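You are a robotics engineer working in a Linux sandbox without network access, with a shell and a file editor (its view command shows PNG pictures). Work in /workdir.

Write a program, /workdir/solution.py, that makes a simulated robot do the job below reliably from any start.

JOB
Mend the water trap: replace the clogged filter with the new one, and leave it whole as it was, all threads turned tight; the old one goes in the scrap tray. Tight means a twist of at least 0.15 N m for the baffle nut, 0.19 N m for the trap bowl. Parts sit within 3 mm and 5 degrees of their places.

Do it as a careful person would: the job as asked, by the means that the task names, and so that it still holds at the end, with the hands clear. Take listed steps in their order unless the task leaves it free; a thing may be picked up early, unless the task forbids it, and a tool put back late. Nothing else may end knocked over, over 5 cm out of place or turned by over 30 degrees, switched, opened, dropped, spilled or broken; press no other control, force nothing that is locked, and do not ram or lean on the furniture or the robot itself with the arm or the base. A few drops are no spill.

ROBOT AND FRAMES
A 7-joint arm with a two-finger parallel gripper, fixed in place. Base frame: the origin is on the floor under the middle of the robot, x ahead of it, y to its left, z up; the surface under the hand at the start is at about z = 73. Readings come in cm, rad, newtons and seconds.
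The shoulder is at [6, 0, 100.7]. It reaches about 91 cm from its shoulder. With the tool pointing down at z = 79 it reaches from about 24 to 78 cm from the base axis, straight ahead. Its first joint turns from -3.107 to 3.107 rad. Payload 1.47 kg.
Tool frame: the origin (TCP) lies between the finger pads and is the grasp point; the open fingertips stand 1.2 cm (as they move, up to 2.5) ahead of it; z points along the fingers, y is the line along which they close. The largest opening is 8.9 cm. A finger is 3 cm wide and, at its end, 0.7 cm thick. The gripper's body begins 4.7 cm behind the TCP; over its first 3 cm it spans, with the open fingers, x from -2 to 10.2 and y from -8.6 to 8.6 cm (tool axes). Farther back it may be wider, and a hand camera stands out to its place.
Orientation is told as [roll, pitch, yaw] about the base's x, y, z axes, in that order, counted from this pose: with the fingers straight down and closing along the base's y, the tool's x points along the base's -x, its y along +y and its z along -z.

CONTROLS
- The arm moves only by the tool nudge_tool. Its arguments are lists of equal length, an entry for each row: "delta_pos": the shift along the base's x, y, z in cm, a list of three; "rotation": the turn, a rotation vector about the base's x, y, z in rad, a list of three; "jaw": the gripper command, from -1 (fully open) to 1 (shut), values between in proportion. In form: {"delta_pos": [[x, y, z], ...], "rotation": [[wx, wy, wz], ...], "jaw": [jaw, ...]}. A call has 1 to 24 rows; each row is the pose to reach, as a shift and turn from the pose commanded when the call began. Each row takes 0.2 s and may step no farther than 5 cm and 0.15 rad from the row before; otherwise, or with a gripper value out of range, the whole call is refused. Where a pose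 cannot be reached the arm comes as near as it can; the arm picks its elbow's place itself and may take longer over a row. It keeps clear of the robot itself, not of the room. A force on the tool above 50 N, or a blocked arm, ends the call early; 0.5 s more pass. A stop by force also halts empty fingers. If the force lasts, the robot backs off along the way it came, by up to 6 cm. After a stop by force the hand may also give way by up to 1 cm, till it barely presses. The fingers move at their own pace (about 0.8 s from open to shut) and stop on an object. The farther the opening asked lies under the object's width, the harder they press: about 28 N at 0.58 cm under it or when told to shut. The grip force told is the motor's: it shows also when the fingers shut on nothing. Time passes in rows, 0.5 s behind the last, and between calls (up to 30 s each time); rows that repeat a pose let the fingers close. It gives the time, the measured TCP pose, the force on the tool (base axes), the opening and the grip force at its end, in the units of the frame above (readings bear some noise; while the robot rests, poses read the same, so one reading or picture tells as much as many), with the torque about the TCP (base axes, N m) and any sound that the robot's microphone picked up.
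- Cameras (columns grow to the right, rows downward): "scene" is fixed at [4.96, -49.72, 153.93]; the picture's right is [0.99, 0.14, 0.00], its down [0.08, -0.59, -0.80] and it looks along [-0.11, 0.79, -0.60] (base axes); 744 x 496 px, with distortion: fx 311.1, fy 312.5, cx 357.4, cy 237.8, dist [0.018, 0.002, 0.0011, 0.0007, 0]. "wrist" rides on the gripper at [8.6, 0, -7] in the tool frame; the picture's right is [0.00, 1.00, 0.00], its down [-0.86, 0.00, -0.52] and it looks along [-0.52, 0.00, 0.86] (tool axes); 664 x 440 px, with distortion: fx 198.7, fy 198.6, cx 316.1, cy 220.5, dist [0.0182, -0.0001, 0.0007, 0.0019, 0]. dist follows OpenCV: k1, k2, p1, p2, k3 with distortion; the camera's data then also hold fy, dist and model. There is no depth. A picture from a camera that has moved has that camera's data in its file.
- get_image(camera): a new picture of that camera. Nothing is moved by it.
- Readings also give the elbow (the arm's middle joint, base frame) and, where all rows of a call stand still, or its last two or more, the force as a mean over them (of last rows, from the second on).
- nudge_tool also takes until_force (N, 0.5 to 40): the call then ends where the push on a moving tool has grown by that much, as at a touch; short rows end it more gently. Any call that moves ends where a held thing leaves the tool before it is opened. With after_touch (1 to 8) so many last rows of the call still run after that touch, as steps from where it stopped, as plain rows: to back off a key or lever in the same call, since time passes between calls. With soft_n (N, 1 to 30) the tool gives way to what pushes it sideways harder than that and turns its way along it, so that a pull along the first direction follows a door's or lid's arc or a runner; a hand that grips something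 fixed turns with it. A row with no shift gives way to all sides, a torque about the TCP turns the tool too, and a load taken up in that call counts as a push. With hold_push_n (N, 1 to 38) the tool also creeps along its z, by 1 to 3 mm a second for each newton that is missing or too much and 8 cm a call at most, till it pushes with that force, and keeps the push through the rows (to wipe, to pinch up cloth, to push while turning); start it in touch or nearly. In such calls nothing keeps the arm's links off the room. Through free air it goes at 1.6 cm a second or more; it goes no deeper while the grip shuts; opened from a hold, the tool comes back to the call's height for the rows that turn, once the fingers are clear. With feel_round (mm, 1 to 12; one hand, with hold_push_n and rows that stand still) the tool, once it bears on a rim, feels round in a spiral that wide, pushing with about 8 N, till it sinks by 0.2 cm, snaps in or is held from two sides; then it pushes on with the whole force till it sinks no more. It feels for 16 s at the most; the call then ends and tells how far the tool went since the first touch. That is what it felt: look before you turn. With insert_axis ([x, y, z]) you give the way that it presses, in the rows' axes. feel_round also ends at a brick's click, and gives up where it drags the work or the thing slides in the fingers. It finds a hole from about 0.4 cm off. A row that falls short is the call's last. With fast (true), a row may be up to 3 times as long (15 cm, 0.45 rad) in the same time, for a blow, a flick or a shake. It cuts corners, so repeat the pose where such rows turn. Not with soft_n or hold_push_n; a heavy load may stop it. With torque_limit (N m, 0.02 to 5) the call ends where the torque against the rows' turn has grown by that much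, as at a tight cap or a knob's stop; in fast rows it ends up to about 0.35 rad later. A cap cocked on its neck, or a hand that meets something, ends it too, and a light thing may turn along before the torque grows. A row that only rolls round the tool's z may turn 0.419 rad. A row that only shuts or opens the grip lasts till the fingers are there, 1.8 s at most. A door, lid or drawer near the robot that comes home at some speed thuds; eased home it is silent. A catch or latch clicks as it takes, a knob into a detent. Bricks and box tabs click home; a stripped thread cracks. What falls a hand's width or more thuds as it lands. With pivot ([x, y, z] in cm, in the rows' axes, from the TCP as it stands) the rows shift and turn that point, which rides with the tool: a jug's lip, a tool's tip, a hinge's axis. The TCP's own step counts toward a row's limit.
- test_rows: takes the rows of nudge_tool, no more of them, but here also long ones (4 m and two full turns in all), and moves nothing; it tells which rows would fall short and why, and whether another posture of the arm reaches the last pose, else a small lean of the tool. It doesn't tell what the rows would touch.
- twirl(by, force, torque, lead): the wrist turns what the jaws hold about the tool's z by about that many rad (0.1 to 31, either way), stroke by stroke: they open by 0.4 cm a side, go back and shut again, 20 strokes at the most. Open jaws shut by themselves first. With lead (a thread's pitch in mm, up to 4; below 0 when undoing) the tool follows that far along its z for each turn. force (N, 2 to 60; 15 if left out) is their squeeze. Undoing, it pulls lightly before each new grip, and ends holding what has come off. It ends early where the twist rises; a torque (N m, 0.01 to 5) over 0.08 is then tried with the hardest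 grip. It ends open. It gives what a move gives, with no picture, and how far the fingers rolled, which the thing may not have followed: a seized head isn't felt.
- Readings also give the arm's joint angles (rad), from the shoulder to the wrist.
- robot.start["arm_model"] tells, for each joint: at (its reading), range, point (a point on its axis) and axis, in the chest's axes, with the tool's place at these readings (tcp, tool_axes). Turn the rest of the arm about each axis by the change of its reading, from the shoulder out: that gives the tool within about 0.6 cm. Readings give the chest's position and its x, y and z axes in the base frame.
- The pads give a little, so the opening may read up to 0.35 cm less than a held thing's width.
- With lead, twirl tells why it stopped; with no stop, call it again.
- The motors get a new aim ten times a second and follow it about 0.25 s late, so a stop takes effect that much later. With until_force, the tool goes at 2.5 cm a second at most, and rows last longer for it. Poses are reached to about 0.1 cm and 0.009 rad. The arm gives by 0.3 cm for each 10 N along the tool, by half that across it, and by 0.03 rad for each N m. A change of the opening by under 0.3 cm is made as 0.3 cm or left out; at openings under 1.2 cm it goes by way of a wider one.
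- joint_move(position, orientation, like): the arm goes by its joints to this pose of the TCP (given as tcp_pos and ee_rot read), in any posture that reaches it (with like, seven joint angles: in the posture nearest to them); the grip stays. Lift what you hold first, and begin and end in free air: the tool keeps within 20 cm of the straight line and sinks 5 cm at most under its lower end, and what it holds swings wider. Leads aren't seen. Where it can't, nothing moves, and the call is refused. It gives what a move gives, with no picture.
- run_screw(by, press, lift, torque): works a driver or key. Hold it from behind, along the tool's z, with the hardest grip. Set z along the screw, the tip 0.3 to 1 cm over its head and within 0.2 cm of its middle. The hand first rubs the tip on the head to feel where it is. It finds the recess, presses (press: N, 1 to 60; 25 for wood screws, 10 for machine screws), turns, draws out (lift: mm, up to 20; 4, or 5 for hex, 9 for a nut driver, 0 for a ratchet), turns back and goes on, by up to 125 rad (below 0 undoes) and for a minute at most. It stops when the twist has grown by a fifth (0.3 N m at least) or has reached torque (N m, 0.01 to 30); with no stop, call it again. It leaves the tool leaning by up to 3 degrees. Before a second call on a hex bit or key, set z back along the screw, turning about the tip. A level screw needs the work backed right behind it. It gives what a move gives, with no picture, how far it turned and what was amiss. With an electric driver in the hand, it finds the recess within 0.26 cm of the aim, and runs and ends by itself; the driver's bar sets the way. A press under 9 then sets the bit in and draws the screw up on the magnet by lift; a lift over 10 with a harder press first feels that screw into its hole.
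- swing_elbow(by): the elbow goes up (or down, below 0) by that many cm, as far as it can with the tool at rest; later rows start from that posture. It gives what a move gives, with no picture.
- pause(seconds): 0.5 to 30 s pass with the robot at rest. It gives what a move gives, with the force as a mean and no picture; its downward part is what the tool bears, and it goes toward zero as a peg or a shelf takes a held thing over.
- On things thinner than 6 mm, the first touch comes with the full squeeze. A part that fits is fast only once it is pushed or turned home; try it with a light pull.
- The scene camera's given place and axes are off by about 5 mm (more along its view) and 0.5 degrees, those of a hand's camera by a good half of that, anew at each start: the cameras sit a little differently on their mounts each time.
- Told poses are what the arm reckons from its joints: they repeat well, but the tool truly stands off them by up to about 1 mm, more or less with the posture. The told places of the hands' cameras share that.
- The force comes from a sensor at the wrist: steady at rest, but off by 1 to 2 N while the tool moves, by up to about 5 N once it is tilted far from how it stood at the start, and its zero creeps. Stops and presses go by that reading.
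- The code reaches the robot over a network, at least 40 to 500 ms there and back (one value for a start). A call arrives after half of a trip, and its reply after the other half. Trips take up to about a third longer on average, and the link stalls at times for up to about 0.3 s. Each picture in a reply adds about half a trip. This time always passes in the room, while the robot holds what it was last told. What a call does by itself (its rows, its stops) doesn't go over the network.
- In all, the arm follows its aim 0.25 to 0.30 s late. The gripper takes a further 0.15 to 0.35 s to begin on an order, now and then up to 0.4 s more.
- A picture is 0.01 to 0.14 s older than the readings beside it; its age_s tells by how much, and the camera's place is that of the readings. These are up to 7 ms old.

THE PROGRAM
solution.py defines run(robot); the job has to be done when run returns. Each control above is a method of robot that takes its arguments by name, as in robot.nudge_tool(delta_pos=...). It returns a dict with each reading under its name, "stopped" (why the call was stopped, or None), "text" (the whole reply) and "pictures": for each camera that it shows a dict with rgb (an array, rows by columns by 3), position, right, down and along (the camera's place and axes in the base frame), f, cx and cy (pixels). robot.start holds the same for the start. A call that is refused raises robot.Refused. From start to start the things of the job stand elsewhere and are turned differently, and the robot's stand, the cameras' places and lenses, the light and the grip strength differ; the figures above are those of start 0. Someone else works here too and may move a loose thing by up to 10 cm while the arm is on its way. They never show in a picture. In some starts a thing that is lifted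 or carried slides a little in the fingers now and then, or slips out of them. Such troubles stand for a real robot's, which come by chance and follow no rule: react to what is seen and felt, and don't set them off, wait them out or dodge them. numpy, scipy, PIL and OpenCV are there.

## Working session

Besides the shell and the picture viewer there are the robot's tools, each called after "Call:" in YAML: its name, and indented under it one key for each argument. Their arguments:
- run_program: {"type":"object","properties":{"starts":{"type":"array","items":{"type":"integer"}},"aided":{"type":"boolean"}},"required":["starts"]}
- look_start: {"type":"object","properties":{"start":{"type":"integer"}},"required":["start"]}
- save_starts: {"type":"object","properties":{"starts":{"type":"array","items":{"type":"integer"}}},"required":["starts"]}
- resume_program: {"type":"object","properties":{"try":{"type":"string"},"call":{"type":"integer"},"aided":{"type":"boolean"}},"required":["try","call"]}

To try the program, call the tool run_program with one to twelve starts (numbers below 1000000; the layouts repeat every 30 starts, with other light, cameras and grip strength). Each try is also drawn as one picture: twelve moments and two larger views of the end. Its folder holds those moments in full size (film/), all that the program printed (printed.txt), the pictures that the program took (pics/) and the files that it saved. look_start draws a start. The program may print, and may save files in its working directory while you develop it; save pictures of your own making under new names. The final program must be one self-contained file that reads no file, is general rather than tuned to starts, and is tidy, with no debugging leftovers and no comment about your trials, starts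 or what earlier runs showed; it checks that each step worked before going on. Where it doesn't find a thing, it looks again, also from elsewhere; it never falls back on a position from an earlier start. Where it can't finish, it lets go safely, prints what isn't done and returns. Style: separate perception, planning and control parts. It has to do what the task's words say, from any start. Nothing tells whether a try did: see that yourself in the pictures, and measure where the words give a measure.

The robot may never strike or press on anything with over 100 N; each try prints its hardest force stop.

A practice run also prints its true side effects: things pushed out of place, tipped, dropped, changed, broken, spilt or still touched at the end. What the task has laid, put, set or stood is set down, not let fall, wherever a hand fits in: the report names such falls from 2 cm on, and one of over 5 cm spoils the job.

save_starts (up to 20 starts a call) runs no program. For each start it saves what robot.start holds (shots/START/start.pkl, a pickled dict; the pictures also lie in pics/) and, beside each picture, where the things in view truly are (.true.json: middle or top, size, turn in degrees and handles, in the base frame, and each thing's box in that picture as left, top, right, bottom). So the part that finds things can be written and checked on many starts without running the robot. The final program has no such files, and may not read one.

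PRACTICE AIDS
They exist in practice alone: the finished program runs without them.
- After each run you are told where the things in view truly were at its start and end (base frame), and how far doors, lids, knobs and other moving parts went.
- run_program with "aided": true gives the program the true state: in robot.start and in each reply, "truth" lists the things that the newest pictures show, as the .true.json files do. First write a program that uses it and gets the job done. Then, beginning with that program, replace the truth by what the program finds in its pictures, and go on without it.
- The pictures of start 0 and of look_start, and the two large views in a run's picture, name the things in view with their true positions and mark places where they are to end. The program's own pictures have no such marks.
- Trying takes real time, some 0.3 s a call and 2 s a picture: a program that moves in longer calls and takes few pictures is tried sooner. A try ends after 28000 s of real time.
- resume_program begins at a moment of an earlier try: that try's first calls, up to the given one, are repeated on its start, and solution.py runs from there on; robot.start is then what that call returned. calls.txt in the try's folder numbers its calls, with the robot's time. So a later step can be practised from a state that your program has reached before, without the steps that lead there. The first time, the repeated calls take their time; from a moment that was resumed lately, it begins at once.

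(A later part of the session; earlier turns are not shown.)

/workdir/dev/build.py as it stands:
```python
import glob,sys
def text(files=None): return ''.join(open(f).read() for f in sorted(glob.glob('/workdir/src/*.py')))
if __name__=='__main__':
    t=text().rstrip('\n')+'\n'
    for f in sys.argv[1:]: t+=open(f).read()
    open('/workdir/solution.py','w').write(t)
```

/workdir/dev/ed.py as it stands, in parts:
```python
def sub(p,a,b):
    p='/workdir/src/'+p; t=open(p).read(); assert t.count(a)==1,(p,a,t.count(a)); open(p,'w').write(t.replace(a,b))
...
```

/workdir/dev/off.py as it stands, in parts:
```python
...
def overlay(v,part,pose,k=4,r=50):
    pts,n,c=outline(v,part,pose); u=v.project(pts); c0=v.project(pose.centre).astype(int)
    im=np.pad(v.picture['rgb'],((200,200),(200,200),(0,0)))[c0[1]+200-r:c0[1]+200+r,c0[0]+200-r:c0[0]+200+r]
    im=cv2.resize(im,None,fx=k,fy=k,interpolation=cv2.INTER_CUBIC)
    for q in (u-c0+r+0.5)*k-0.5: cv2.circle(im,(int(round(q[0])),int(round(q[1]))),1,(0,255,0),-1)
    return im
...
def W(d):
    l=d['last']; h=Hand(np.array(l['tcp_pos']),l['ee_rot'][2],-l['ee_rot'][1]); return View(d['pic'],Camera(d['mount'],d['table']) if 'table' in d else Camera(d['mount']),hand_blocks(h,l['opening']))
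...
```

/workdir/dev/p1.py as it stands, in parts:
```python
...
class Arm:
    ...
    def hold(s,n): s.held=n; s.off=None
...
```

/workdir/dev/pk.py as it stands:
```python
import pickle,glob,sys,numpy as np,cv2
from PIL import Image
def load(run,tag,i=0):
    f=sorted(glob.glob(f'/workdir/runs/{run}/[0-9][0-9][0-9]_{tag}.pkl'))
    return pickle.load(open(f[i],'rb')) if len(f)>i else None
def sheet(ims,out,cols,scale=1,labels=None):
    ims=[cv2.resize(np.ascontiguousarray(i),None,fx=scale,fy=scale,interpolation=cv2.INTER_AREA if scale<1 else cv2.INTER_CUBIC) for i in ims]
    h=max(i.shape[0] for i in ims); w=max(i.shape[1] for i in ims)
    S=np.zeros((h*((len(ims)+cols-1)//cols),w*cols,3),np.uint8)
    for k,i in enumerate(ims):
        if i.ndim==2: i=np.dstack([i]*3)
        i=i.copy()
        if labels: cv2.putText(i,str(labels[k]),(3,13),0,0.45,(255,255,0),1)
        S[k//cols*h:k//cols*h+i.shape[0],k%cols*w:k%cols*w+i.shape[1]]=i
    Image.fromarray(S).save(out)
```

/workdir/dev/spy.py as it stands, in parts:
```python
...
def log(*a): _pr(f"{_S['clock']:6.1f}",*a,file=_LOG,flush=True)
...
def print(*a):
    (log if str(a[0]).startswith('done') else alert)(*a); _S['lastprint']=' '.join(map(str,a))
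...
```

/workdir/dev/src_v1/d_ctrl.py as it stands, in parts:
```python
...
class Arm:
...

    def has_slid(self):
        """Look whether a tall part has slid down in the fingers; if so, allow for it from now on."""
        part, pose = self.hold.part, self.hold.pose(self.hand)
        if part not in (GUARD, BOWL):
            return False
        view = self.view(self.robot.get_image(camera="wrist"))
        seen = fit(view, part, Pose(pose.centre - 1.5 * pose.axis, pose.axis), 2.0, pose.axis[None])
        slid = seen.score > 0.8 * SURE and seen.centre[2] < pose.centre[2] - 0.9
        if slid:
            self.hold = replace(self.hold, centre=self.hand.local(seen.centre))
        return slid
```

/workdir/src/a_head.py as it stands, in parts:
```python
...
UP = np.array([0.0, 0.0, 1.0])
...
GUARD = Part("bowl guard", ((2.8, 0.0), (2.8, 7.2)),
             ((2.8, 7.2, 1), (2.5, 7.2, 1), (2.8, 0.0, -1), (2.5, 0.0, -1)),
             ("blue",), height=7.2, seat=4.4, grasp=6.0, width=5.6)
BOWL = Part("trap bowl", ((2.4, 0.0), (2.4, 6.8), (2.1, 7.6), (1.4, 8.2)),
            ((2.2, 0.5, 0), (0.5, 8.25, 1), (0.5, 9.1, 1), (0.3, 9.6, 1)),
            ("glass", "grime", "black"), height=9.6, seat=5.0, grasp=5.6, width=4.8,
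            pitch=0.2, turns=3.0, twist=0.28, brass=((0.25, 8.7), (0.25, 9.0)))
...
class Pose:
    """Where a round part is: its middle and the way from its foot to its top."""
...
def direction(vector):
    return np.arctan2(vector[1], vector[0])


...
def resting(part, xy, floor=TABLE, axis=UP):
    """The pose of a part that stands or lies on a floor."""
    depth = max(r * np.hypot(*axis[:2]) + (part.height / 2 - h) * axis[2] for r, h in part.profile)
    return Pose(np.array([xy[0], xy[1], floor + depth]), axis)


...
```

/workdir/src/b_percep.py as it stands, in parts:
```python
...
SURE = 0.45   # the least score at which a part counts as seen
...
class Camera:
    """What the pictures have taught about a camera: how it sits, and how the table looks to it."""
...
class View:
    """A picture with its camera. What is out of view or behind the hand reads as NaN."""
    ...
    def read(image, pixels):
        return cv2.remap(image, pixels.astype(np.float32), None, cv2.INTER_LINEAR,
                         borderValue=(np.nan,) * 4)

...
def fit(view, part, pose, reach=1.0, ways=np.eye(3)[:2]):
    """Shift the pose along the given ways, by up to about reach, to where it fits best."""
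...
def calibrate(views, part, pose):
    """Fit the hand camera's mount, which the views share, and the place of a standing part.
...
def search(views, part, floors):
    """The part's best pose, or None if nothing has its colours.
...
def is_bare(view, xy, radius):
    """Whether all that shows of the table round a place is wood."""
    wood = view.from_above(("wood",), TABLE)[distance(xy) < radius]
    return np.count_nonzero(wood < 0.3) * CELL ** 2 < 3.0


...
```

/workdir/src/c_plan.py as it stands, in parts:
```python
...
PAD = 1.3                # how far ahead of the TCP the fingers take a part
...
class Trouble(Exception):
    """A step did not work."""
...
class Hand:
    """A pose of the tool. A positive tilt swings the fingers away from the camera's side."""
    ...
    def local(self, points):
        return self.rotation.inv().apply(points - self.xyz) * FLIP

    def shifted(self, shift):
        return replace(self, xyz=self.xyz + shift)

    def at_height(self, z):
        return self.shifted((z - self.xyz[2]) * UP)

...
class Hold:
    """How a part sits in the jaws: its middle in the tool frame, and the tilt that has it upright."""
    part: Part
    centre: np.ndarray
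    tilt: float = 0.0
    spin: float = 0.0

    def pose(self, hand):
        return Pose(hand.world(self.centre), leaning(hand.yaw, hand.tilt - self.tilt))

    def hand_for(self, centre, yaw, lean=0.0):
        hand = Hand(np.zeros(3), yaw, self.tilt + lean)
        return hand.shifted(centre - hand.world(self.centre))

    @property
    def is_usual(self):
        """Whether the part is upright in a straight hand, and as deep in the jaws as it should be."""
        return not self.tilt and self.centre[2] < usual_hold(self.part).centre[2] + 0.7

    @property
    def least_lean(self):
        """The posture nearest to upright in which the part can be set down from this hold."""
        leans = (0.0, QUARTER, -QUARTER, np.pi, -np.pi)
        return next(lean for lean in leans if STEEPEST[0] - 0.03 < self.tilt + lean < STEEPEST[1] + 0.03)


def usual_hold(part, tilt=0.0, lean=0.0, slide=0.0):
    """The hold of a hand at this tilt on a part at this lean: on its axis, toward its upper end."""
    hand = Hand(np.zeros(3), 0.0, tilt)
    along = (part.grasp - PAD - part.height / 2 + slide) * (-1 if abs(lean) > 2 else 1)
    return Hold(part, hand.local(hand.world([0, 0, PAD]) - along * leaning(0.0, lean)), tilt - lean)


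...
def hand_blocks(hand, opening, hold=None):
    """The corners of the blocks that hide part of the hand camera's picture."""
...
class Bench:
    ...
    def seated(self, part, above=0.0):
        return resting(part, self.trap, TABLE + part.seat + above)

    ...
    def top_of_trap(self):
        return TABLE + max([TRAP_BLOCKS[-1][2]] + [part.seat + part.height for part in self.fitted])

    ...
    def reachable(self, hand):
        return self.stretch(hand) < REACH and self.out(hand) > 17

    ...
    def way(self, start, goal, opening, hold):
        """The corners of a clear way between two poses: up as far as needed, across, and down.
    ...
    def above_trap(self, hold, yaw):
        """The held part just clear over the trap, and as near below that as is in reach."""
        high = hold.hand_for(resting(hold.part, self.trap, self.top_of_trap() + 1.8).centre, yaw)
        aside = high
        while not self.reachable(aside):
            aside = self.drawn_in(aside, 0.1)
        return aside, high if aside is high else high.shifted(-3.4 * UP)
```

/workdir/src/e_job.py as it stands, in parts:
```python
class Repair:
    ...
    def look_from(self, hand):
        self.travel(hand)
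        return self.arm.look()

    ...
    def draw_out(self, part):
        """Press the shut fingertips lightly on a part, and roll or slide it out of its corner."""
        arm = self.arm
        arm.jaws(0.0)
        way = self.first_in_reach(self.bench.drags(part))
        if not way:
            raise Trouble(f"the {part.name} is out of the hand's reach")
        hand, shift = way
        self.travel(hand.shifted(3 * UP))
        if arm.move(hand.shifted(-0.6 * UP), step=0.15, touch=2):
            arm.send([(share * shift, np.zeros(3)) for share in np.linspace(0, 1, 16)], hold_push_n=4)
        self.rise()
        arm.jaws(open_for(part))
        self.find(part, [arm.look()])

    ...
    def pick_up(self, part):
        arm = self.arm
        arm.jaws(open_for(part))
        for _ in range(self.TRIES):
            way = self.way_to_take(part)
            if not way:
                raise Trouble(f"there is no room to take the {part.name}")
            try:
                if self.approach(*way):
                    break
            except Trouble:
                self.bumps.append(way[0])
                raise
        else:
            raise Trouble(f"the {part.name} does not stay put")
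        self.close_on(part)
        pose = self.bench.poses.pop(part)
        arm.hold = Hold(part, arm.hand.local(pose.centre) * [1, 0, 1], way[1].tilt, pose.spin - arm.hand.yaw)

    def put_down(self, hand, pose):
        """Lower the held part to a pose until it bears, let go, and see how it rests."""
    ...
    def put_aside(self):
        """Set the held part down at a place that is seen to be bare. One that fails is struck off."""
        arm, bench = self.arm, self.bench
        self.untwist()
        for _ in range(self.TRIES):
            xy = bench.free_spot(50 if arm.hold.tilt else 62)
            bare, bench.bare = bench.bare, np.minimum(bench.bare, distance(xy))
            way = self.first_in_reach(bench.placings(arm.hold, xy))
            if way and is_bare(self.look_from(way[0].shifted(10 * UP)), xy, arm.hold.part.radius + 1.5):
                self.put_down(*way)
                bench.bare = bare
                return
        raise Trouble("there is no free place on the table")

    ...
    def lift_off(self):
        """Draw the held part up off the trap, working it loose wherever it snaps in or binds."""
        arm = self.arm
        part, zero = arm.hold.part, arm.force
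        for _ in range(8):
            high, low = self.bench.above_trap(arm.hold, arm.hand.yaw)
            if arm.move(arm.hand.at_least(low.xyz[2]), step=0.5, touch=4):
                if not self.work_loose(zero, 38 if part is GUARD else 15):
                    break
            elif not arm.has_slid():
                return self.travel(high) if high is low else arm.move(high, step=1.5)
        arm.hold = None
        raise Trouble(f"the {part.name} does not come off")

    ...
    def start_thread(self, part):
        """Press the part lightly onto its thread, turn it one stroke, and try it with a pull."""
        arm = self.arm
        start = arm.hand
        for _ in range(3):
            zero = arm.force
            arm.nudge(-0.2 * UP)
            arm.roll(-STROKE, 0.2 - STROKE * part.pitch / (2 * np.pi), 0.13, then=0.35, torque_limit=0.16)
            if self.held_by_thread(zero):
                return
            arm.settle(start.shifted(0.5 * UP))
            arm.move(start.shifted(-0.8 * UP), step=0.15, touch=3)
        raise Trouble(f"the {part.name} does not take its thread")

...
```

```bash
cd /workdir; cat > dev/e22.py <<'EOF'
import glob,re,numpy as np
for name in ('trapbowl','bafflenut'):
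    out=[]
    for f in sorted(glob.glob('/workdir/runs/0[2-4]*_start*/log.txt')):
        if int(f.split('/')[-2][:3])<26 or int(f.split('/')[-2][:3])>40: continue
        L=open(f).read().split('\n')
        tr=re.search(r"= trap \[\s*([-\d.]+)\s+([-\d.]+).*?'bowl guard': \(\[([-\d.]+), ([-\d.]+)",'\n'.join(L))
        for i,l in enumerate(L):
            if '> start_thread.'+name in l and tr:
                j=i+1
                while j<len(L) and '> ' not in L[j] and 'trouble' not in L[j]: j+=1
                n=sum('torque_limit' in x for x in L[i:j])
                t=[x for x in L[i-4:i] if 'nudge' in x][-1]
                p=np.array(eval(re.search(r"\[[-\d., ]+\]",t).group())); F=re.search(r"F (\[.*?\])",L[i+1]).group(1)
                h=[x for x in L[max(i-25,0):i] if 'in hand' in x]
                g=np.array(list(map(float,tr.groups())))
                out.append((f.split('/')[-2],n,'trouble' in L[j],p[2],(p[:2]-g[2:]).round(2),(g[:2]-g[2:]).round(2),F,h[-1].split('hand')[-1][-24:] if h else ''))
    print(name,len(out),'strokes',np.bincount([o[1] for o in out]),'fail',sum(o[2] for o in out))
    z=np.array([o[3] for o in out if o[1]==1]); print(' z ok',np.percentile(z,[0,10,50,90,100]),'hand off',np.mean([o[4] for o in out],0),np.std([o[4] for o in out],0),'est off',np.mean([o[5] for o in out],0),np.std([o[5] for o in out],0))
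    for o in out:
        if o[1]>1 or (name=='trapbowl' and o[3]>84.38): print('  ',*o)
EOF
python3 dev/e22.py
```

```text
trapbowl 76 strokes [ 0 75  0  1] fail 1
 z ok [84.15  84.2   84.26  84.396 85.37 ] hand off [0.00526316 0.02289474] [0.06657947 0.04424263] est off [0.03355263 0.03605263] [0.0681659  0.06753321]
   026_start48 1 False 84.64 [ 0.07 -0.01] [ 0.02 -0.05] [-1.42, -0.1, 2.42] wl [-0.09 -0.01 -0.81] 0
   030_start77 1 False 85.26 [-0.06  0.03] [0.03 0.08] [-3.69, -2.0, 3.44] wl [ 0.07 -0.02 -1.83] 0
   033_start61 3 True 84.34 [-0.16  0.04] [-0.04  0.03] [-1.41, -0.3, 2.62] wl [ 0.01 -0.01 -0.84] 0
   033_start89 1 False 84.44 [0.02 0.09] [0.15 0.07] [-3.04, -1.05, 4.56] wl [ 0.14 -0.02 -0.83] 0
   035_start160 1 False 84.45 [-0.13  0.  ] [0.07 0.04] [-3.81, -1.65, 2.2] wl [ 0.   -0.   -0.86] 0
   035_start164 1 False 84.4 [0.2  0.02] [0.14 0.06] [-0.96, 0.37, 2.19] wl [-0.01 -0.03 -0.79] 0
   037_start75 1 False 84.46 [-0.11  0.05] [0.14 0.06] [-6.01, -2.03, 5.96] wl [-0.04 -0.   -0.9 ] 0
   039_start304 1 False 84.64 [0.02 0.  ] [ 0.01 -0.07] [1.65, 1.01, 2.48] wl [-0.05  0.04 -0.81] 0
   040_start53 1 False 84.39 [0.04 0.02] [0.13 0.04] [-2.69, -1.07, 3.32] wl [-0.05  0.02 -0.87] 0
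   040_start87 1 False 85.37 [-0.09  0.02] [0.01 0.02] [-1.73, -0.35, 3.87] wl [ 0.07 -0.   -1.97] 1
bafflenut 80 strokes [ 1 78  0  1] fail 2
 z ok [85.9  85.99 86.06 86.13 86.25] hand off [0.017  0.0235] [0.06923511 0.04666637] est off [0.034875 0.03925 ] [0.06890199 0.06887988]
   037_start180 3 True 86.19 [-0.05  0.03] [0.11 0.02] [-6.91, -2.04, 2.2] ut [ 0.03 -0.01 -2.22] 0
```

```bash
cd /workdir; grep -B6 -A22 -m1 "> start_thread.trapbowl" runs/033_start61/log.txt | cut -c1-170; echo; grep -B6 -A20 -m1 "> start_thread.bafflenut" runs/037_start180/log.txt | cut -c1-170; grep -h "has_slid\|## slide \(trap bowl\|bowl guard\)" runs/03[3-9]*/log.txt runs/040*/log.txt | cut -c1-130 | awk '!/tcp \[(6[34]|6[89]).*, 8[3-6]\./' | head -50
```

```text
 707.8      381 nudge 22 {'until_force': 4} [69.03, 24.98, 85.07] [0.003, -0.225] F [-0.2, 0.3, -0.9] M 0.02 o 4.62 q7 -2.424  
 709.0      382 nudge 2  [68.93, 24.97, 85.11] [0.003, -0.216] F [0.0, 0.0, -0.7] M 0.02 o 4.62 q7 -2.433  
 710.1      383 nudge 2  [68.99, 25.05, 85.22] [-0.004, -0.225] F [-0.2, 0.3, -0.7] M 0.01 o 4.62 q7 -2.421  
 711.3      384 nudge 2  [68.97, 25.09, 85.05] [0.005, -0.217] F [-0.1, 0.3, -1.0] M 0.0 o 4.62 q7 -2.431  
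 713.4      385 nudge 9 {'until_force': 4} [68.84, 25.04, 84.34] [0.003, -0.217] F [-0.4, 0.2, 0.2] M 0.02 o 4.62 q7 -2.429 in row 6: the force on the tool changed by as 
 713.4 ## slide trap bowl [-0.25  0.02  0.1 ] tilt 5 tcp [68.84, 25.04, 84.34]
 713.4 >> start_thread.trapbowl call 385
 714.7      386 nudge 3  [68.86, 25.06, 84.34] [0.005, -0.217] F [-1.41, -0.3, 2.62] M 0.01 o 4.62 q7 -2.429  
 720.1      387 nudge 23 {'torque_limit': 0.16} [68.88, 25.05, 84.62] [-0.002, -2.574] F [0.09, 0.33, -0.76] M 0.0 o 4.62 q7 -0.223  
 721.5      388 nudge 3  [68.89, 25.08, 85.08] [0.0, -2.574] F [-0.38, 0.11, -0.83] M 0.01 o 4.62 q7 -0.223  
 726.5      389 nudge 21  [68.86, 24.98, 84.8] [0.0, -0.216] F [-0.6, 0.1, -1.4] M 0.02 o 4.62 q7 -2.428  
 727.6      390 nudge 2  [68.87, 25.1, 84.81] [0.0, -0.218] F [-0.3, 0.1, -1.1] M 0.03 o 4.62 q7 -2.424  
 728.8      391 nudge 2  [68.83, 25.0, 84.88] [0.012, -0.218] F [-0.1, 0.1, -1.1] M 0.02 o 4.62 q7 -2.433  
 730.6      392 nudge 9 {'until_force': 3} [68.89, 25.01, 84.36] [0.007, -0.218] F [-0.1, 0.2, -0.4] M 0.02 o 4.62 q7 -2.429 in row 5: the force on the tool changed by as
 732.0      393 nudge 3  [68.87, 25.0, 84.36] [0.003, -0.218] F [1.82, 0.95, 1.14] M 0.02 o 4.62 q7 -2.428  
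 737.3      394 nudge 23 {'torque_limit': 0.16} [68.82, 24.99, 84.62] [0.004, -2.573] F [0.63, 0.81, -1.07] M 0.02 o 4.62 q7 -0.227  
 738.7      395 nudge 3  [68.81, 24.99, 85.14] [0.004, -2.573] F [-0.35, 0.58, -0.65] M 0.01 o 4.62 q7 -0.225  
 743.7      396 nudge 21  [68.9, 25.05, 84.81] [0.002, -0.22] F [-0.2, 0.2, -0.8] M 0.01 o 4.62 q7 -2.428  
 744.9      397 nudge 2  [68.76, 25.05, 84.86] [0.002, -0.222] F [-0.3, 0.3, -1.1] M 0.02 o 4.62 q7 -2.424  
 746.0      398 nudge 2  [68.86, 25.05, 84.81] [0.002, -0.213] F [-0.3, 0.6, -0.8] M 0.01 o 4.62 q7 -2.433  
 747.9      399 nudge 9 {'until_force': 3} [68.89, 25.07, 84.34] [0.007, -0.213] F [0.0, 0.7, 0.0] M 0.01 o 4.62 q7 -2.431 in row 6: the force on the tool changed by as m
 749.3      400 nudge 3  [68.88, 25.06, 84.35] [0.003, -0.213] F [1.07, 0.68, 2.32] M 0.01 o 4.62 q7 -2.429  
 754.6      401 nudge 23 {'torque_limit': 0.16} [68.81, 24.97, 84.59] [0.007, -2.567] F [0.46, 0.67, -1.0] M 0.02 o 4.62 q7 -0.234  
 756.0      402 nudge 3  [68.89, 25.01, 85.08] [0.009, -2.567] F [-0.27, 0.46, -0.97] M 0.02 o 4.62 q7 -0.234  
 761.0      403 nudge 21  [68.84, 25.06, 84.88] [0.002, -0.22] F [-0.2, -0.1, -0.9] M 0.01 o 4.62 q7 -2.424  
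 762.7      404 nudge 9 {'until_force': 3} [68.85, 25.08, 84.34] [0.002, -0.222] F [0.4, -0.1, -0.5] M 0.02 o 4.62 q7 -2.421 in row 5: the force on the tool changed by as
 762.7 ## trouble: the trap bowl does not take its thread
 762.7 > recover.trapbowl call 404
 762.7 >> empty_hand call 404

 684.8      336 nudge 5  [44.5, 11.73, 85.22] [0.0, -1.277] F [-0.3, 0.0, -0.9] M -0.01 o 2.4 q7 -1.417  
 684.8   in hand baffle nut [ 0.03 -0.01 -2.22] 0
 687.8      337 nudge 11  [69.07, 24.98, 87.84] [-0.004, -0.22] F [-0.5, -0.4, -0.5] M 0.0 o 2.4 q7 -2.782  
 689.1      338 nudge 2  [69.1, 25.07, 87.91] [0.003, -0.22] F [-0.4, 0.1, -0.8] M 0.0 o 2.4 q7 -2.78  
 690.7      339 nudge 4 {'until_force': 4} [69.09, 25.01, 87.02] [0.002, -0.228] F [-0.3, -0.1, -0.7] M 0.0 o 2.4 q7 -2.779  
 692.6      340 nudge 9 {'until_force': 4} [68.95, 25.03, 86.19] [0.009, -0.229] F [-3.8, -0.8, -0.9] M 0.0 o 2.4 q7 -2.775 in row 6: the force on the tool changed by as 
 692.6 >> start_thread.bafflenut call 340
 694.0      341 nudge 3  [68.96, 25.04, 86.18] [0.01, -0.229] F [-6.91, -2.04, 2.2] M -0.01 o 2.4 q7 -2.773  
 699.4      342 nudge 23 {'torque_limit': 0.16} [69.15, 25.06, 86.56] [-0.003, -2.578] F [-0.31, 0.15, -0.91] M 0.0 o 2.4 q7 -0.529  
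 700.9      343 nudge 3  [69.11, 25.07, 86.99] [-0.003, -2.576] F [-0.27, 0.15, -0.85] M 0.0 o 2.4 q7 -0.527  
 705.9      344 nudge 21  [69.0, 25.01, 86.72] [0.009, -0.236] F [-0.2, -0.1, -0.7] M -0.01 o 2.4 q7 -2.782  
 707.1      345 nudge 2  [68.92, 25.02, 86.69] [0.016, -0.227] F [-0.3, 0.2, -0.8] M 0.0 o 2.4 q7 -2.794  
 709.2      346 nudge 9 {'until_force': 3} [68.94, 24.97, 86.19] [0.011, -0.227] F [-0.1, -0.2, -0.1] M 0.0 o 2.4 q7 -2.801 in row 6: the force on the tool changed by as 
 710.6      347 nudge 3  [68.93, 24.98, 86.19] [0.005, -0.227] F [-1.24, -0.53, 2.54] M -0.01 o 2.4 q7 -2.801  
 716.0      348 nudge 23 {'torque_limit': 0.16} [68.94, 25.06, 86.45] [0.007, -2.585] F [0.0, 0.1, -0.93] M 0.0 o 2.4 q7 -0.541  
 717.4      349 nudge 3  [68.97, 25.03, 86.96] [0.007, -2.583] F [-0.35, 0.1, -0.66] M -0.01 o 2.4 q7 -0.538  
 722.4      350 nudge 21  [68.87, 25.05, 86.71] [0.01, -0.232] F [-0.2, 0.0, -0.7] M 0.0 o 2.4 q7 -2.801  
 723.6      351 nudge 2  [69.02, 25.02, 86.64] [0.011, -0.225] F [-0.4, -0.1, -0.6] M 0.0 o 2.4 q7 -2.808  
 724.9      352 nudge 2  [68.94, 24.93, 86.69] [0.004, -0.234] F [-0.4, 0.1, -0.7] M 0.0 o 2.4 q7 -2.8  
 726.6      353 nudge 9 {'until_force': 3} [68.92, 25.01, 86.24] [0.004, -0.234] F [0.2, 0.1, -0.8] M 0.0 o 2.4 q7 -2.801 in row 5: the force on the tool changed by as mu
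 728.1      354 nudge 3  [68.93, 25.02, 86.17] [0.004, -0.234] F [-0.65, -0.13, 1.04] M 0.0 o 2.4 q7 -2.801  
 733.5      355 nudge 23 {'torque_limit': 0.16} [68.94, 25.07, 86.54] [0.009, -2.583] F [-0.2, 0.06, -0.69] M 0.0 o 2.4 q7 -0.545  
 734.9      356 nudge 3  [68.92, 25.07, 87.08] [0.009, -2.583] F [-0.25, 0.09, -0.86] M 0.0 o 2.4 q7 -0.543  
 739.9      357 nudge 21  [68.95, 25.0, 86.65] [0.009, -0.234] F [-0.4, 0.1, -0.8] M 0.0 o 2.4 q7 -2.803  
 742.0      358 nudge 9 {'until_force': 3} [68.93, 25.01, 86.16] [0.009, -0.225] F [-0.2, 0.0, -0.1] M 0.01 o 2.4 q7 -2.812 in row 6: the force on the tool changed by as 
 742.0 ## trouble: the baffle nut does not take its thread
 742.0 > recover.bafflenut call 358
  65.5 ## has_slid bowl guard [ 0.   -0.    2.04]
 816.5 ## slide bowl guard [ 0.07  0.   -0.35] tilt 0 tcp [64.06, 15.01, 95.32]
  78.0 ## slide bowl guard [ 0.14  0.13 -2.8 ] tilt 7 tcp [61.0, 8.02, 93.82]
 227.4 ## slide trap bowl [ 10.65   1.43 -14.51] tilt 90 tcp [52.98, 5.4, 90.6]
1003.8 ## slide trap bowl [ 22.25  27.03 -15.1 ] tilt 90 tcp [69.05, 5.04, 91.5]
 189.6 ## slide trap bowl [ -4.68 -10.4  -14.74] tilt 90 tcp [61.01, 16.94, 90.96]
 199.2 ## slide trap bowl [ -4.13  14.81 -13.38] tilt 117 tcp [45.47, 17.97, 90.62]
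 229.8 ## slide trap bowl [-13.61 -12.12 -14.33] tilt 90 tcp [64.53, 19.99, 90.62]
 232.2 ## slide trap bowl [-0.19  0.19 -0.01] tilt 90 tcp [64.53, 19.95, 90.62]
 190.5 ## slide trap bowl [  0.72   4.73 -14.44] tilt 90 tcp [57.53, 33.04, 90.55]
 798.2 ## slide trap bowl [ -9.26  10.84 -15.34] tilt 90 tcp [64.11, 20.13, 91.47]
 119.4 ## slide bowl guard [ 0.03 -0.05 -0.69] tilt 0 tcp [60.98, 7.98, 94.22]
  76.4 ## slide bowl guard [ 0.11 -0.02 -0.43] tilt 1 tcp [54.91, 8.51, 93.8]
 469.7 ## slide bowl guard [ 0.48 -0.13 -2.72] tilt 3 tcp [59.82, 24.97, 84.74]
 266.5 ## slide trap bowl [-0.12 -0.03 -0.48] tilt 1 tcp [58.97, 32.03, 90.19]
1089.5 ## has_slid trap bowl [-0.   0.   1.1]
```

```bash
cd /workdir; cat > dev/e23.py <<'EOF'
exec(open('/workdir/dev/off.py').read())
import json,sys
P={p.name:p for p in (GUARD,BOWL)}
def pic(k):
    j=json.load(open(f'/workdir/runs/041_start312/pics/{k}_wrist.json')); j['rgb']=cv2.imread(f'/workdir/runs/041_start312/pics/{k}_wrist.png')[...,::-1].copy(); return j
def hand_of(j):
    y=np.array(j['right']); z=0.857*np.array(j['along'])-0.515*np.array(j['down']); x=np.cross(y,z)
    return Hand(np.array(j['position'])-8.6*x+7*z,direction(-x))
def scan(view,part,hand):
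    out=[]
    for tilt in np.arange(-6,7)/10:
        g=usual_hold(part,tilt,slide=1.5).pose(hand); s=fit(view,part,g,2.0,g.axis[None]); out.append((tilt,s.score,1.5-(s.centre-g.centre)@g.axis,s))
    return out
if sys.argv[1]=='0':
    cam=Camera(); vs=[]
    for k in ('002','005'): View(pic(k),cam)
    for k in ('008','010','013'): j=pic(k); vs.append(View(j,cam,hand_blocks(hand_of(j),8.9)))
    print(calibrate(vs,GUARD,Pose(np.array([69,20,81.]))),cam.mount); ims=[]
    for k in ('122','470','494','498','522','530','536','545','594'):
        j=pic(k); h=hand_of(j); v=View(j,cam,hand_blocks(h,4.7)); o=scan(v,BOWL,h); b=max(o,key=lambda x:x[1])
        print(k,' '.join(f'{x[1]:.2f}' for x in o),'best',b[0],round(b[2],2)); ims.append(overlay(v,BOWL,b[3],1,130))
    cv2.imwrite('/tmp/v1.png',np.vstack([np.hstack(ims[i:i+3]) for i in (0,3,6)])[...,::-1])
else:
    R=[]
    for f in sorted(glob.glob('/workdir/runs/0[34][0345679]_start*/*.pkl')):
        if not ('lift_off' in f or 'lower_onto' in f or 'put_aside' in f) or '030_' in f: continue
        d=pickle.load(open(f,'rb'))
        if not d['hold'] or d['hold'][0] not in P or 'table' not in d: continue
        l=d['last']; h=Hand(np.array(l['tcp_pos']),l['ee_rot'][2],-l['ee_rot'][1]); p=P[d['hold'][0]]
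        o=scan(W(d),p,h); t=[t for t in d['truth'] if t['name']==p.name and 'centre' in t]
        R.append((f[14:],p.name,d['hold'][2],[x[:3] for x in o],t and (t[0]['tilt'],h.local(np.array(t[0]['centre']))-d['hold'][1])))
    pickle.dump(R,open('/tmp/hold.pkl','wb'))
EOF
(timeout 570 python3 dev/e23.py 0 & timeout 570 python3 dev/e23.py 1; wait); python3 -c "
import pickle,numpy as np
np.set_printoptions(precision=2,suppress=True,linewidth=200)
R=pickle.load(open('/tmp/hold.pkl','rb')); print(len(R))
for n in ('bowl guard','trap bowl'):
    rs=[r for r in R if r[1]==n and r[2]==0]; S=np.array([[x[1] for x in r[3]] for r in rs])
    print(n,len(rs),'own',np.percentile(S[:,6],[0,5,50]),'best other(>=.2)/own',np.percentile(np.delete(S,[5,6,7],1).max(1)/S[:,6],[50,95,100]),'0.1/own',np.percentile(S[:,[5,7]].max(1)/S[:,6],[50,95,100]))
for r in R:
    b=max(r[3],key=lambda x:x[1])
    if abs(b[0]-r[2])>0.05 or r[2] or b[2]>0.8: print(r[0][:62],round(r[2],2),'best',np.round(b,2),'own',round(r[3][6][1],2),r[4])
" | head -60
```

```text
Pose(centre=array([69.02, 20.1 , 81.  ]), axis=array([0., 0., 1.]), score=0.805007336523386, spin=0.0) [-0.   -0.21 -0.43  0.    0.    0.  ]
122 0.02 0.03 0.03 0.17 0.19 0.34 0.36 0.37 0.24 0.27 0.23 0.14 0.11 best 0.1 0.12
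470 0.02 0.03 0.09 0.13 0.22 0.25 0.42 0.48 0.30 0.22 0.15 0.09 0.07 best 0.1 -0.15
494 0.02 0.03 0.17 0.20 0.24 0.32 0.44 0.57 0.51 0.37 0.22 0.16 0.09 best 0.1 0.49
498 0.06 0.06 0.06 0.17 0.34 0.58 0.74 0.79 0.68 0.49 0.39 0.29 0.23 best 0.1 0.57
522 0.02 0.02 0.11 0.11 0.15 0.20 0.29 0.32 0.36 0.47 0.53 0.57 0.57 best 0.6 1.41
530 0.03 0.02 0.01 0.05 0.09 0.15 0.23 0.21 0.22 0.36 0.35 0.45 0.69 best 0.6 1.44
536 0.08 0.05 0.15 0.16 0.13 0.16 0.18 0.29 0.53 0.52 0.60 0.78 0.99 best 0.6 1.43
545 0.08 0.05 0.04 0.05 0.07 0.11 0.19 0.22 0.48 0.52 0.61 0.83 1.05 best 0.6 1.42
594 0.08 0.06 0.08 0.12 0.14 0.16 0.37 0.46 0.59 0.65 0.98 1.19 1.02 best 0.5 1.68
365
bowl guard 186 own [0.82 0.88 1.04] best other(>=.2)/own [0.72 0.88 1.04] 0.1/own [0.85 0.99 1.16]
trap bowl 171 own [0.09 0.19 0.36] best other(>=.2)/own [0.97 1.53 2.23] 0.1/own [1.18 1.77 3.65]
033_start108/009_take_off.bowlguard-lift_off.pkl 0.0 best [ 0.1   0.9  -0.09] own 0.9 (0, array([0.04, 0.06, 0.06]))
033_start108/013_take_off.trapbowl-lift_off.pkl 0.0 best [0.1  0.4  0.14] own 0.31 (0, array([-0.05,  0.05,  0.03]))
033_start108/014_park.trapbowl-put_aside.pkl 0.0 best [0.1  0.78 0.16] own 0.71 (1, array([-0.11,  0.01,  0.03]))
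033_start108/035_refit.trapbowl-lower_onto_trap.trapbowl.pkl 0.0 best [0.1  0.47 0.14] own 0.39 (1, array([-0.04,  0.02,  0.02]))
033_start120/013_take_off.trapbowl-lift_off.pkl 0.0 best [ 0.2   0.19 -0.07] own 0.09 (0, array([-0.11, -0.04,  0.02]))
033_start120/014_park.trapbowl-put_aside.pkl 0.0 best [0.1  0.77 0.12] own 0.5 (0, array([-0.14, -0.05,  0.04]))
033_start120/032_refit.trapbowl-lower_onto_trap.trapbowl.pkl 0.0 best [ 0.2   0.26 -0.69] own 0.21 (0, array([-0.1 , -0.01, -0.05]))
033_start61/013_take_off.trapbowl-lift_off.pkl 0.0 best [0.1  0.31 0.04] own 0.24 (0, array([ 0.05, -0.01,  0.09]))
033_start61/014_park.trapbowl-put_aside.pkl 0.0 best [0.1  0.67 0.18] own 0.5 (0, array([ 0.05, -0.06,  0.07]))
033_start61/032_refit.trapbowl-lower_onto_trap.trapbowl.pkl 0.0 best [0.1  0.43 0.01] own 0.25 (0, array([-0.07, -0.06,  0.09]))
033_start61/033_empty_hand-lift_off.pkl 0.0 best [ 0.1   0.3  -0.27] own 0.28 (5, array([ 0.18, -0.06, -0.08]))
033_start61/034_empty_hand-put_aside.pkl 0.0 best [-0.1   0.47  0.07] own 0.45 (5, array([ 0.21, -0.05, -0.03]))
033_start61/038_refit.trapbowl-lower_onto_trap.trapbowl.pkl 0.0 best [ 0.2   0.42 -0.44] own 0.27 (0, array([-0.03,  0.01,  0.  ]))
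033_start61/042_refit.bowlguard-lower_onto_trap.bowlguard.pkl 0.0 best [ 0.1   0.91 -0.03] own 0.83 (0, array([ 0.05, -0.03,  0.04]))
033_start62/013_take_off.trapbowl-lift_off.pkl 0.0 best [-0.1   0.32 -0.15] own 0.29 (0, array([-0.01, -0.01, -0.  ]))
033_start62/014_park.trapbowl-put_aside.pkl 0.0 best [0.1  0.8  0.15] own 0.57 (0, array([-0.05,  0.05,  0.01]))
033_start62/034_refit.trapbowl-lower_onto_trap.trapbowl.pkl 0.0 best [0.1  0.4  0.23] own 0.24 (0, array([ 0.04,  0.02, -0.03]))
033_start64/013_take_off.trapbowl-lift_off.pkl 0.0 best [0.2  0.31 0.68] own 0.31 (0, array([-0.12, -0.09,  0.14]))
033_start64/014_park.trapbowl-put_aside.pkl 0.0 best [ 0.2   0.63 -0.15] own 0.53 (0, array([-0.07,  0.02,  0.13]))
033_start64/032_refit.trapbowl-lower_onto_trap.trapbowl.pkl 0.0 best [0.1  0.42 0.35] own 0.36 (0, array([-0.06, -0.07,  0.05]))
033_start66/013_take_off.trapbowl-lift_off.pkl 0.0 best [ 0.1   0.27 -0.02] own 0.23 (0, array([-0.1 ,  0.1 , -0.02]))
033_start66/014_park.trapbowl-put_aside.pkl 0.0 best [0.1  0.73 0.06] own 0.48 (0, array([-0.03,  0.05, -0.1 ]))
033_start66/036_refit.trapbowl-lower_onto_trap.trapbowl.pkl 0.0 best [0.1  0.45 0.22] own 0.34 (1, array([ 0.13,  0.03, -0.06]))
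033_start73/013_take_off.trapbowl-lift_off.pkl 0.0 best [0.1  0.45 0.13] own 0.42 (0, array([-0.02, -0.07, -0.02]))
033_start73/014_park.trapbowl-put_aside.pkl 0.0 best [ 0.1   0.74 -0.02] own 0.63 (0, array([-0.03, -0.01, -0.05]))
033_start73/042_refit.trapbowl-lower_onto_trap.trapbowl.pkl 0.0 best [0.1  0.55 0.02] own 0.47 (0, array([ 0.14, -0.05, -0.04]))
033_start75/013_take_off.trapbowl-lift_off.pkl 0.0 best [ 0.1   0.32 -0.35] own 0.2 (0, array([-0.02,  0.04,  0.05]))
033_start75/014_park.trapbowl-put_aside.pkl 0.0 best [ 0.1  0.6 -0.3] own 0.48 (0, array([-0.05, -0.01,  0.03]))
033_start75/032_refit.trapbowl-lower_onto_trap.trapbowl.pkl 0.0 best [ 0.1   0.32 -0.19] own 0.31 (0, array([-0.05, -0.01, -0.03]))
033_start78/013_take_off.trapbowl-lift_off.pkl 0.0 best [ 0.1   0.37 -0.11] own 0.35 (0, array([-0.04,  0.02,  0.01]))
033_start78/014_park.trapbowl-put_aside.pkl 0.0 best [ 0.1   0.78 -0.12] own 0.73 (0, array([-0.02,  0.05, -0.07]))
033_start78/032_refit.trapbowl-lower_onto_trap.trapbowl.pkl 0.0 best [0.1  0.48 0.25] own 0.41 (0, array([0.19, 0.06, 0.  ]))
033_start85/009_take_off.bowlguard-lift_off.pkl 0.0 best [0.   1.11 2.04] own 1.11 (0, array([-0.  ,  0.08,  2.02]))
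033_start85/010_take_off.bowlguard-lift_off.pkl 0.0 best [0.   0.98 2.04] own 0.98 (0, array([ 0.01,  0.02, -0.05]))
033_start85/011_park.bowlguard-put_aside.pkl 0.0 best [0.   1.23 2.03] own 1.23 (0, array([-0.02, -0.01,  0.01]))
033_start85/014_take_off.trapbowl-lift_off.pkl 0.0 best [0.1  0.38 0.15] own 0.33 (0, array([ 0.02, -0.02, -0.03]))
033_start85/015_park.trapbowl-put_aside.pkl 0.0 best [0.1  0.7  0.18] own 0.55 (0, array([ 0.03,  0.07, -0.03]))
033_start85/035_refit.trapbowl-lower_onto_trap.trapbowl.pkl 0.0 best [0.1  0.47 0.2 ] own 0.24 (1, array([-0.  , -0.05,  0.02]))
033_start89/014_park.trapbowl-put_aside.pkl 0.0 best [0.1  0.73 0.05] own 0.52 (0, array([-0.16, -0.09, -0.06]))
033_start89/040_refit.trapbowl-lower_onto_trap.trapbowl.pkl 0.0 best [ 0.2   0.46 -0.58] own 0.27 (0, array([-0.  , -0.11, -0.05]))
033_start97/013_take_off.trapbowl-lift_off.pkl 0.0 best [0.1  0.3  0.14] own 0.21 (0, array([-0.03, -0.03, -0.03]))
033_start97/014_park.trapbowl-put_aside.pkl 0.0 best [ 0.1   0.74 -0.19] own 0.56 (0, array([ 0.05,  0.03, -0.08]))
034_start131/014_park.trapbowl-put_aside.pkl 0.0 best [ 0.1   0.74 -0.32] own 0.59 (0, array([-0.04,  0.03, -0.  ]))
034_start131/037_refit.trapbowl-lower_onto_trap.trapbowl.pkl 0.0 best [ 0.1   0.51 -0.28] own 0.45 (0, array([ 0.09, -0.04, -0.01]))
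034_start133/013_take_off.trapbowl-lift_off.pkl 0.0 best [0.1  0.41 0.48] own 0.35 (0, array([-0.  , -0.06,  0.1 ]))
034_start133/036_refit.trapbowl-lower_onto_trap.trapbowl.pkl 0.0 best [0.1  0.56 0.5 ] own 0.44 (1, array([0.04, 0.  , 0.06]))
034_start139/013_take_off.trapbowl-lift_off.pkl 0.0 best [ 0.1   0.35 -0.2 ] own 0.09 (0, array([-0.1 , -0.04, -0.03]))
034_start139/036_refit.trapbowl-lower_onto_trap.trapbowl.pkl 0.0 best [ 0.1   0.43 -0.28] own 0.24 (0, array([-0.08, -0.08, -0.  ]))
034_start140/013_take_off.trapbowl-lift_off.pkl 0.0 best [0.1  0.26 0.29] own 0.25 (0, array([0.01, 0.07, 0.04]))
034_start140/014_park.trapbowl-put_aside.pkl 0.0 best [0.1  0.73 0.23] own 0.67 (0, array([0.02, 0.02, 0.05]))
034_start140/032_refit.trapbowl-lower_onto_trap.trapbowl.pkl 0.0 best [0.1  0.34 0.29] own 0.32 (0, array([ 0.  ,  0.07, -0.01]))
034_start142/013_take_off.trapbowl-lift_off.pkl 0.0 best [0.1  0.38 0.01] own 0.33 (0, array([-0.03,  0.  , -0.05]))
034_start142/014_park.trapbowl-put_aside.pkl 0.0 best [ 0.2   0.65 -0.38] own 0.64 (1, array([-0.14,  0.02, -0.11]))
034_start142/032_refit.trapbowl-lower_onto_trap.trapbowl.pkl 0.0 best [0.1  0.54 0.15] own 0.31 (0, array([0.14, 0.04, 0.02]))
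034_start146/013_take_off.trapbowl-lift_off.pkl 0.0 best [0.1  0.33 0.59] own 0.22 (0, array([ 0.04,  0.05, -0.01]))
034_start146/014_park.trapbowl-put_aside.pkl 0.0 best [0.1  0.78 0.13] own 0.64 (0, array([ 0.12,  0.  , -0.01]))
034_start147/013_take_off.trapbowl-lift_off.pkl 0.0 best [ 0.1   0.4  -0.22] own 0.31 (0, array([-0.21, -0.06, -0.06]))Traceback (most recent call last):
  File "<string>", line 10, in <module>
    if abs(b[0]-r[2])>0.05 or r[2] or b[2]>0.8: print(r[0][:62],round(r[2],2),'best',np.round(b,2),'own',round(r[3][6][1],2),r[4])
                                                ~~~~~^^^^^^^^^^^^^^^^^^^^^^^^^^^^^^^^^^^^^^^^^^^^^^^^^^^^^^^^^^^^^^^^^^^^^^^^^^^^^
BrokenPipeError: [Errno 32] Broken pipe
```

View /tmp/v1.png

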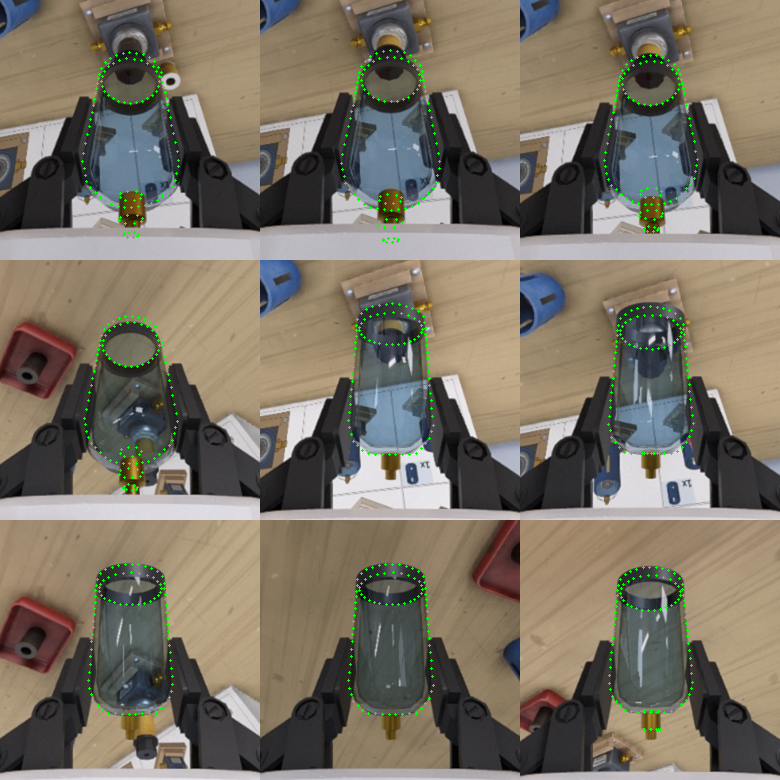

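```bash
cd /workdir; python3 -c "
import pickle,numpy as np
np.set_printoptions(precision=2,suppress=True,linewidth=200)
R=pickle.load(open('/tmp/hold.pkl','rb'))
for n in ('bowl guard','trap bowl'):
    rs=[r for r in R if r[1]==n and r[2]==0]; S=np.array([[x[1] for x in r[3]] for r in rs]); o=np.delete(S,[4,5,6,7,8],1).max(1)
    m=o/np.maximum(0.45,1.8*S[:,6]); print(n,'margin (1 = false alarm)',np.sort(m)[-6:])
"; cp -r src dev/src_v2; cat > /tmp/ed4.py <<'EOF'
import sys; sys.path.insert(0,'/workdir/dev')
from ed import *
sub('c_plan.py','''    @property
    def is_usual(self):''','''    def swung(self, angle):
        """The hold after the part has turned by so much about the finger pads."""
        centre = PAD * UP + Rotation.from_euler("y", angle).apply(self.centre - PAD * UP)
        return replace(self, centre=centre, tilt=self.tilt + angle)

    @property
    def is_usual(self):''')
sub('c_plan.py','''        """The held part just clear over the trap, and as near below that as is in reach."""
        high = hold.hand_for(resting(hold.part, self.trap, self.top_of_trap() + 1.8).centre, yaw)
''','''        """A straight hand with its part clear over the trap, and as near below that as is in reach."""
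        clear = resting(hold.part, self.trap, self.top_of_trap() + 1.8)
        high = replace(hold, tilt=0.0).hand_for(clear.centre, yaw)
        if self.reachable(high.shifted(3 * UP)):
            high = high.shifted(1.8 * UP)   # room for the part to slide in the fingers
''')
s=open('/workdir/src/d_ctrl.py').read()
a=s.index('    def has_slid(self):')
s=s[:a]+'''    def has_slid(self):
        """Look whether a tall part has slid or swung in the fingers; if so, allow for it from now on."""
        old, hand = self.hold, self.hand
        if old.part not in (GUARD, BOWL):
            return False
        view = self.view(self.robot.get_image(camera="wrist"))

        def seen(hold):
            pose = hold.pose(hand)
            pose = fit(view, hold.part, Pose(pose.centre - 1.5 * pose.axis, pose.axis), 2.0, pose.axis[None])
            return pose.score, replace(hold, centre=hand.local(pose.centre))

        slid_score, slid = seen(old)
        swung_score, swung = max((seen(old.swung(angle)) for angle in (-0.5, -0.4, -0.3, 0.3, 0.4, 0.5)),
                                 key=lambda pair: pair[0])
        if swung_score > max(SURE, 1.8 * slid_score):
            self.hold = swung
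        elif slid_score > 0.8 * SURE and slid.pose(hand).centre[2] < old.pose(hand).centre[2] - 0.9:
            self.hold = slid
        return self.hold is not old

'''
open('/workdir/src/d_ctrl.py','w').write(s)
sub('e_job.py','''        """Set the held part down at a place that is seen to be bare. One that fails is struck off."""''',
'''        """Set the held part down at a place that is seen to be bare. One that fails is struck off.

        If no place looks bare, the part itself is in the picture, and the last one is tried by feel.
        """''')
sub('e_job.py','''        for _ in range(self.TRIES):
            xy = bench.free_spot''','''        for left in reversed(range(self.TRIES)):
            xy = bench.free_spot''')
sub('e_job.py','''            if way and is_bare(self.look_from(way[0].shifted(10 * UP)), xy, arm.hold.part.radius + 1.5):
                self.put_down(*way)
                bench.bare = bare
                return
''','''            if not way:
                continue
            if is_bare(self.look_from(way[0].shifted(10 * UP)), xy, arm.hold.part.radius + 1.5) or not left:
                self.put_down(*way)
                bench.bare = bare
                return
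            arm.has_slid()
''')
sub('e_job.py','''        arm.has_slid()
        hand = arm.hold.hand_for(''','''        arm.has_slid()
        if arm.hold.tilt:
            raise Trouble(f"the {part.name} is askew in the fingers")
        hand = arm.hold.hand_for(''')
sub('e_job.py','''        start = arm.hand
        for _ in range(3):''','''        start = arm.hold.hand_for(self.bench.seated(part).centre, arm.hand.yaw).at_height(arm.hand.xyz[2])
        for _ in range(3):''')
EOF
python3 /tmp/ed4.py; cat > /tmp/t4.py <<'EOF'
exec(open('/workdir/dev/off.py').read())
print(usual_hold(BOWL,0.4,slide=2).centre,usual_hold(BOWL,0.4,slide=2).tilt,usual_hold(BOWL,0,slide=2).swung(0.4))
EOF
python3 /tmp/t4.py; tail -c 200 dev/src_v2/d_ctrl.py | cat -A | tail -4; tail -c 100 src/d_ctrl.py | cat -A | tail -3
```

```text
bowl guard margin (1 = false alarm) [0.43 0.45 0.45 0.45 0.49 0.5 ]
trap bowl margin (1 = false alarm) [0.71 0.71 0.73 0.74 0.83 0.87]
[0.58 0.   2.68] 0.4 Hold(part=Part(name='trap bowl', profile=((2.4, 0.0), (2.4, 6.8), (2.1, 7.6), (1.4, 8.2)), rings=((2.2, 0.5, 0), (0.5, 8.25, 1), (0.5, 9.1, 1), (0.3, 9.6, 1)), colours=('glass', 'grime', 'black'), height=9.6, seat=5.0, grasp=5.6, width=4.8, pitch=0.2, turns=3.0, twist=0.28, droop=0.0, ends=(1,), reversible=False, brass=((0.25, 8.7), (0.25, 9.0))), centre=array([0.58, 0.  , 2.68]), tilt=0.4, spin=0.0)
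            self.hold = replace(self.hold, centre=self.hand.local(seen.centre))$
        return slid$
$
$
            self.hold = slid$
        return self.hold is not old$
$
```

```bash
cd /workdir && wc -l src/*.py && tail -c 200 src/d_ctrl.py | cat -A | tail -5 && head -5 src/e_job.py && cat dev/build.py
```

```text
  150 src/a_head.py
  373 src/b_percep.py
  409 src/c_plan.py
  151 src/d_ctrl.py
  600 src/e_job.py
 1683 total
            self.hold = swung$
        elif slid_score > 0.8 * SURE and slid.pose(hand).centre[2] < old.pose(hand).centre[2] - 0.9:$
            self.hold = slid$
        return self.hold is not old$
$
class Repair:
    """The steps of the job. Each looks or feels whether it worked before the next begins."""

    TRIES = 5

import glob,sys
def text(files=None): return ''.join(open(f).read() for f in sorted(glob.glob('/workdir/src/*.py')))
if __name__=='__main__':
    t=text().rstrip('\n')+'\n'
    for f in sys.argv[1:]: t+=open(f).read()
    open('/workdir/solution.py','w').write(t)
```

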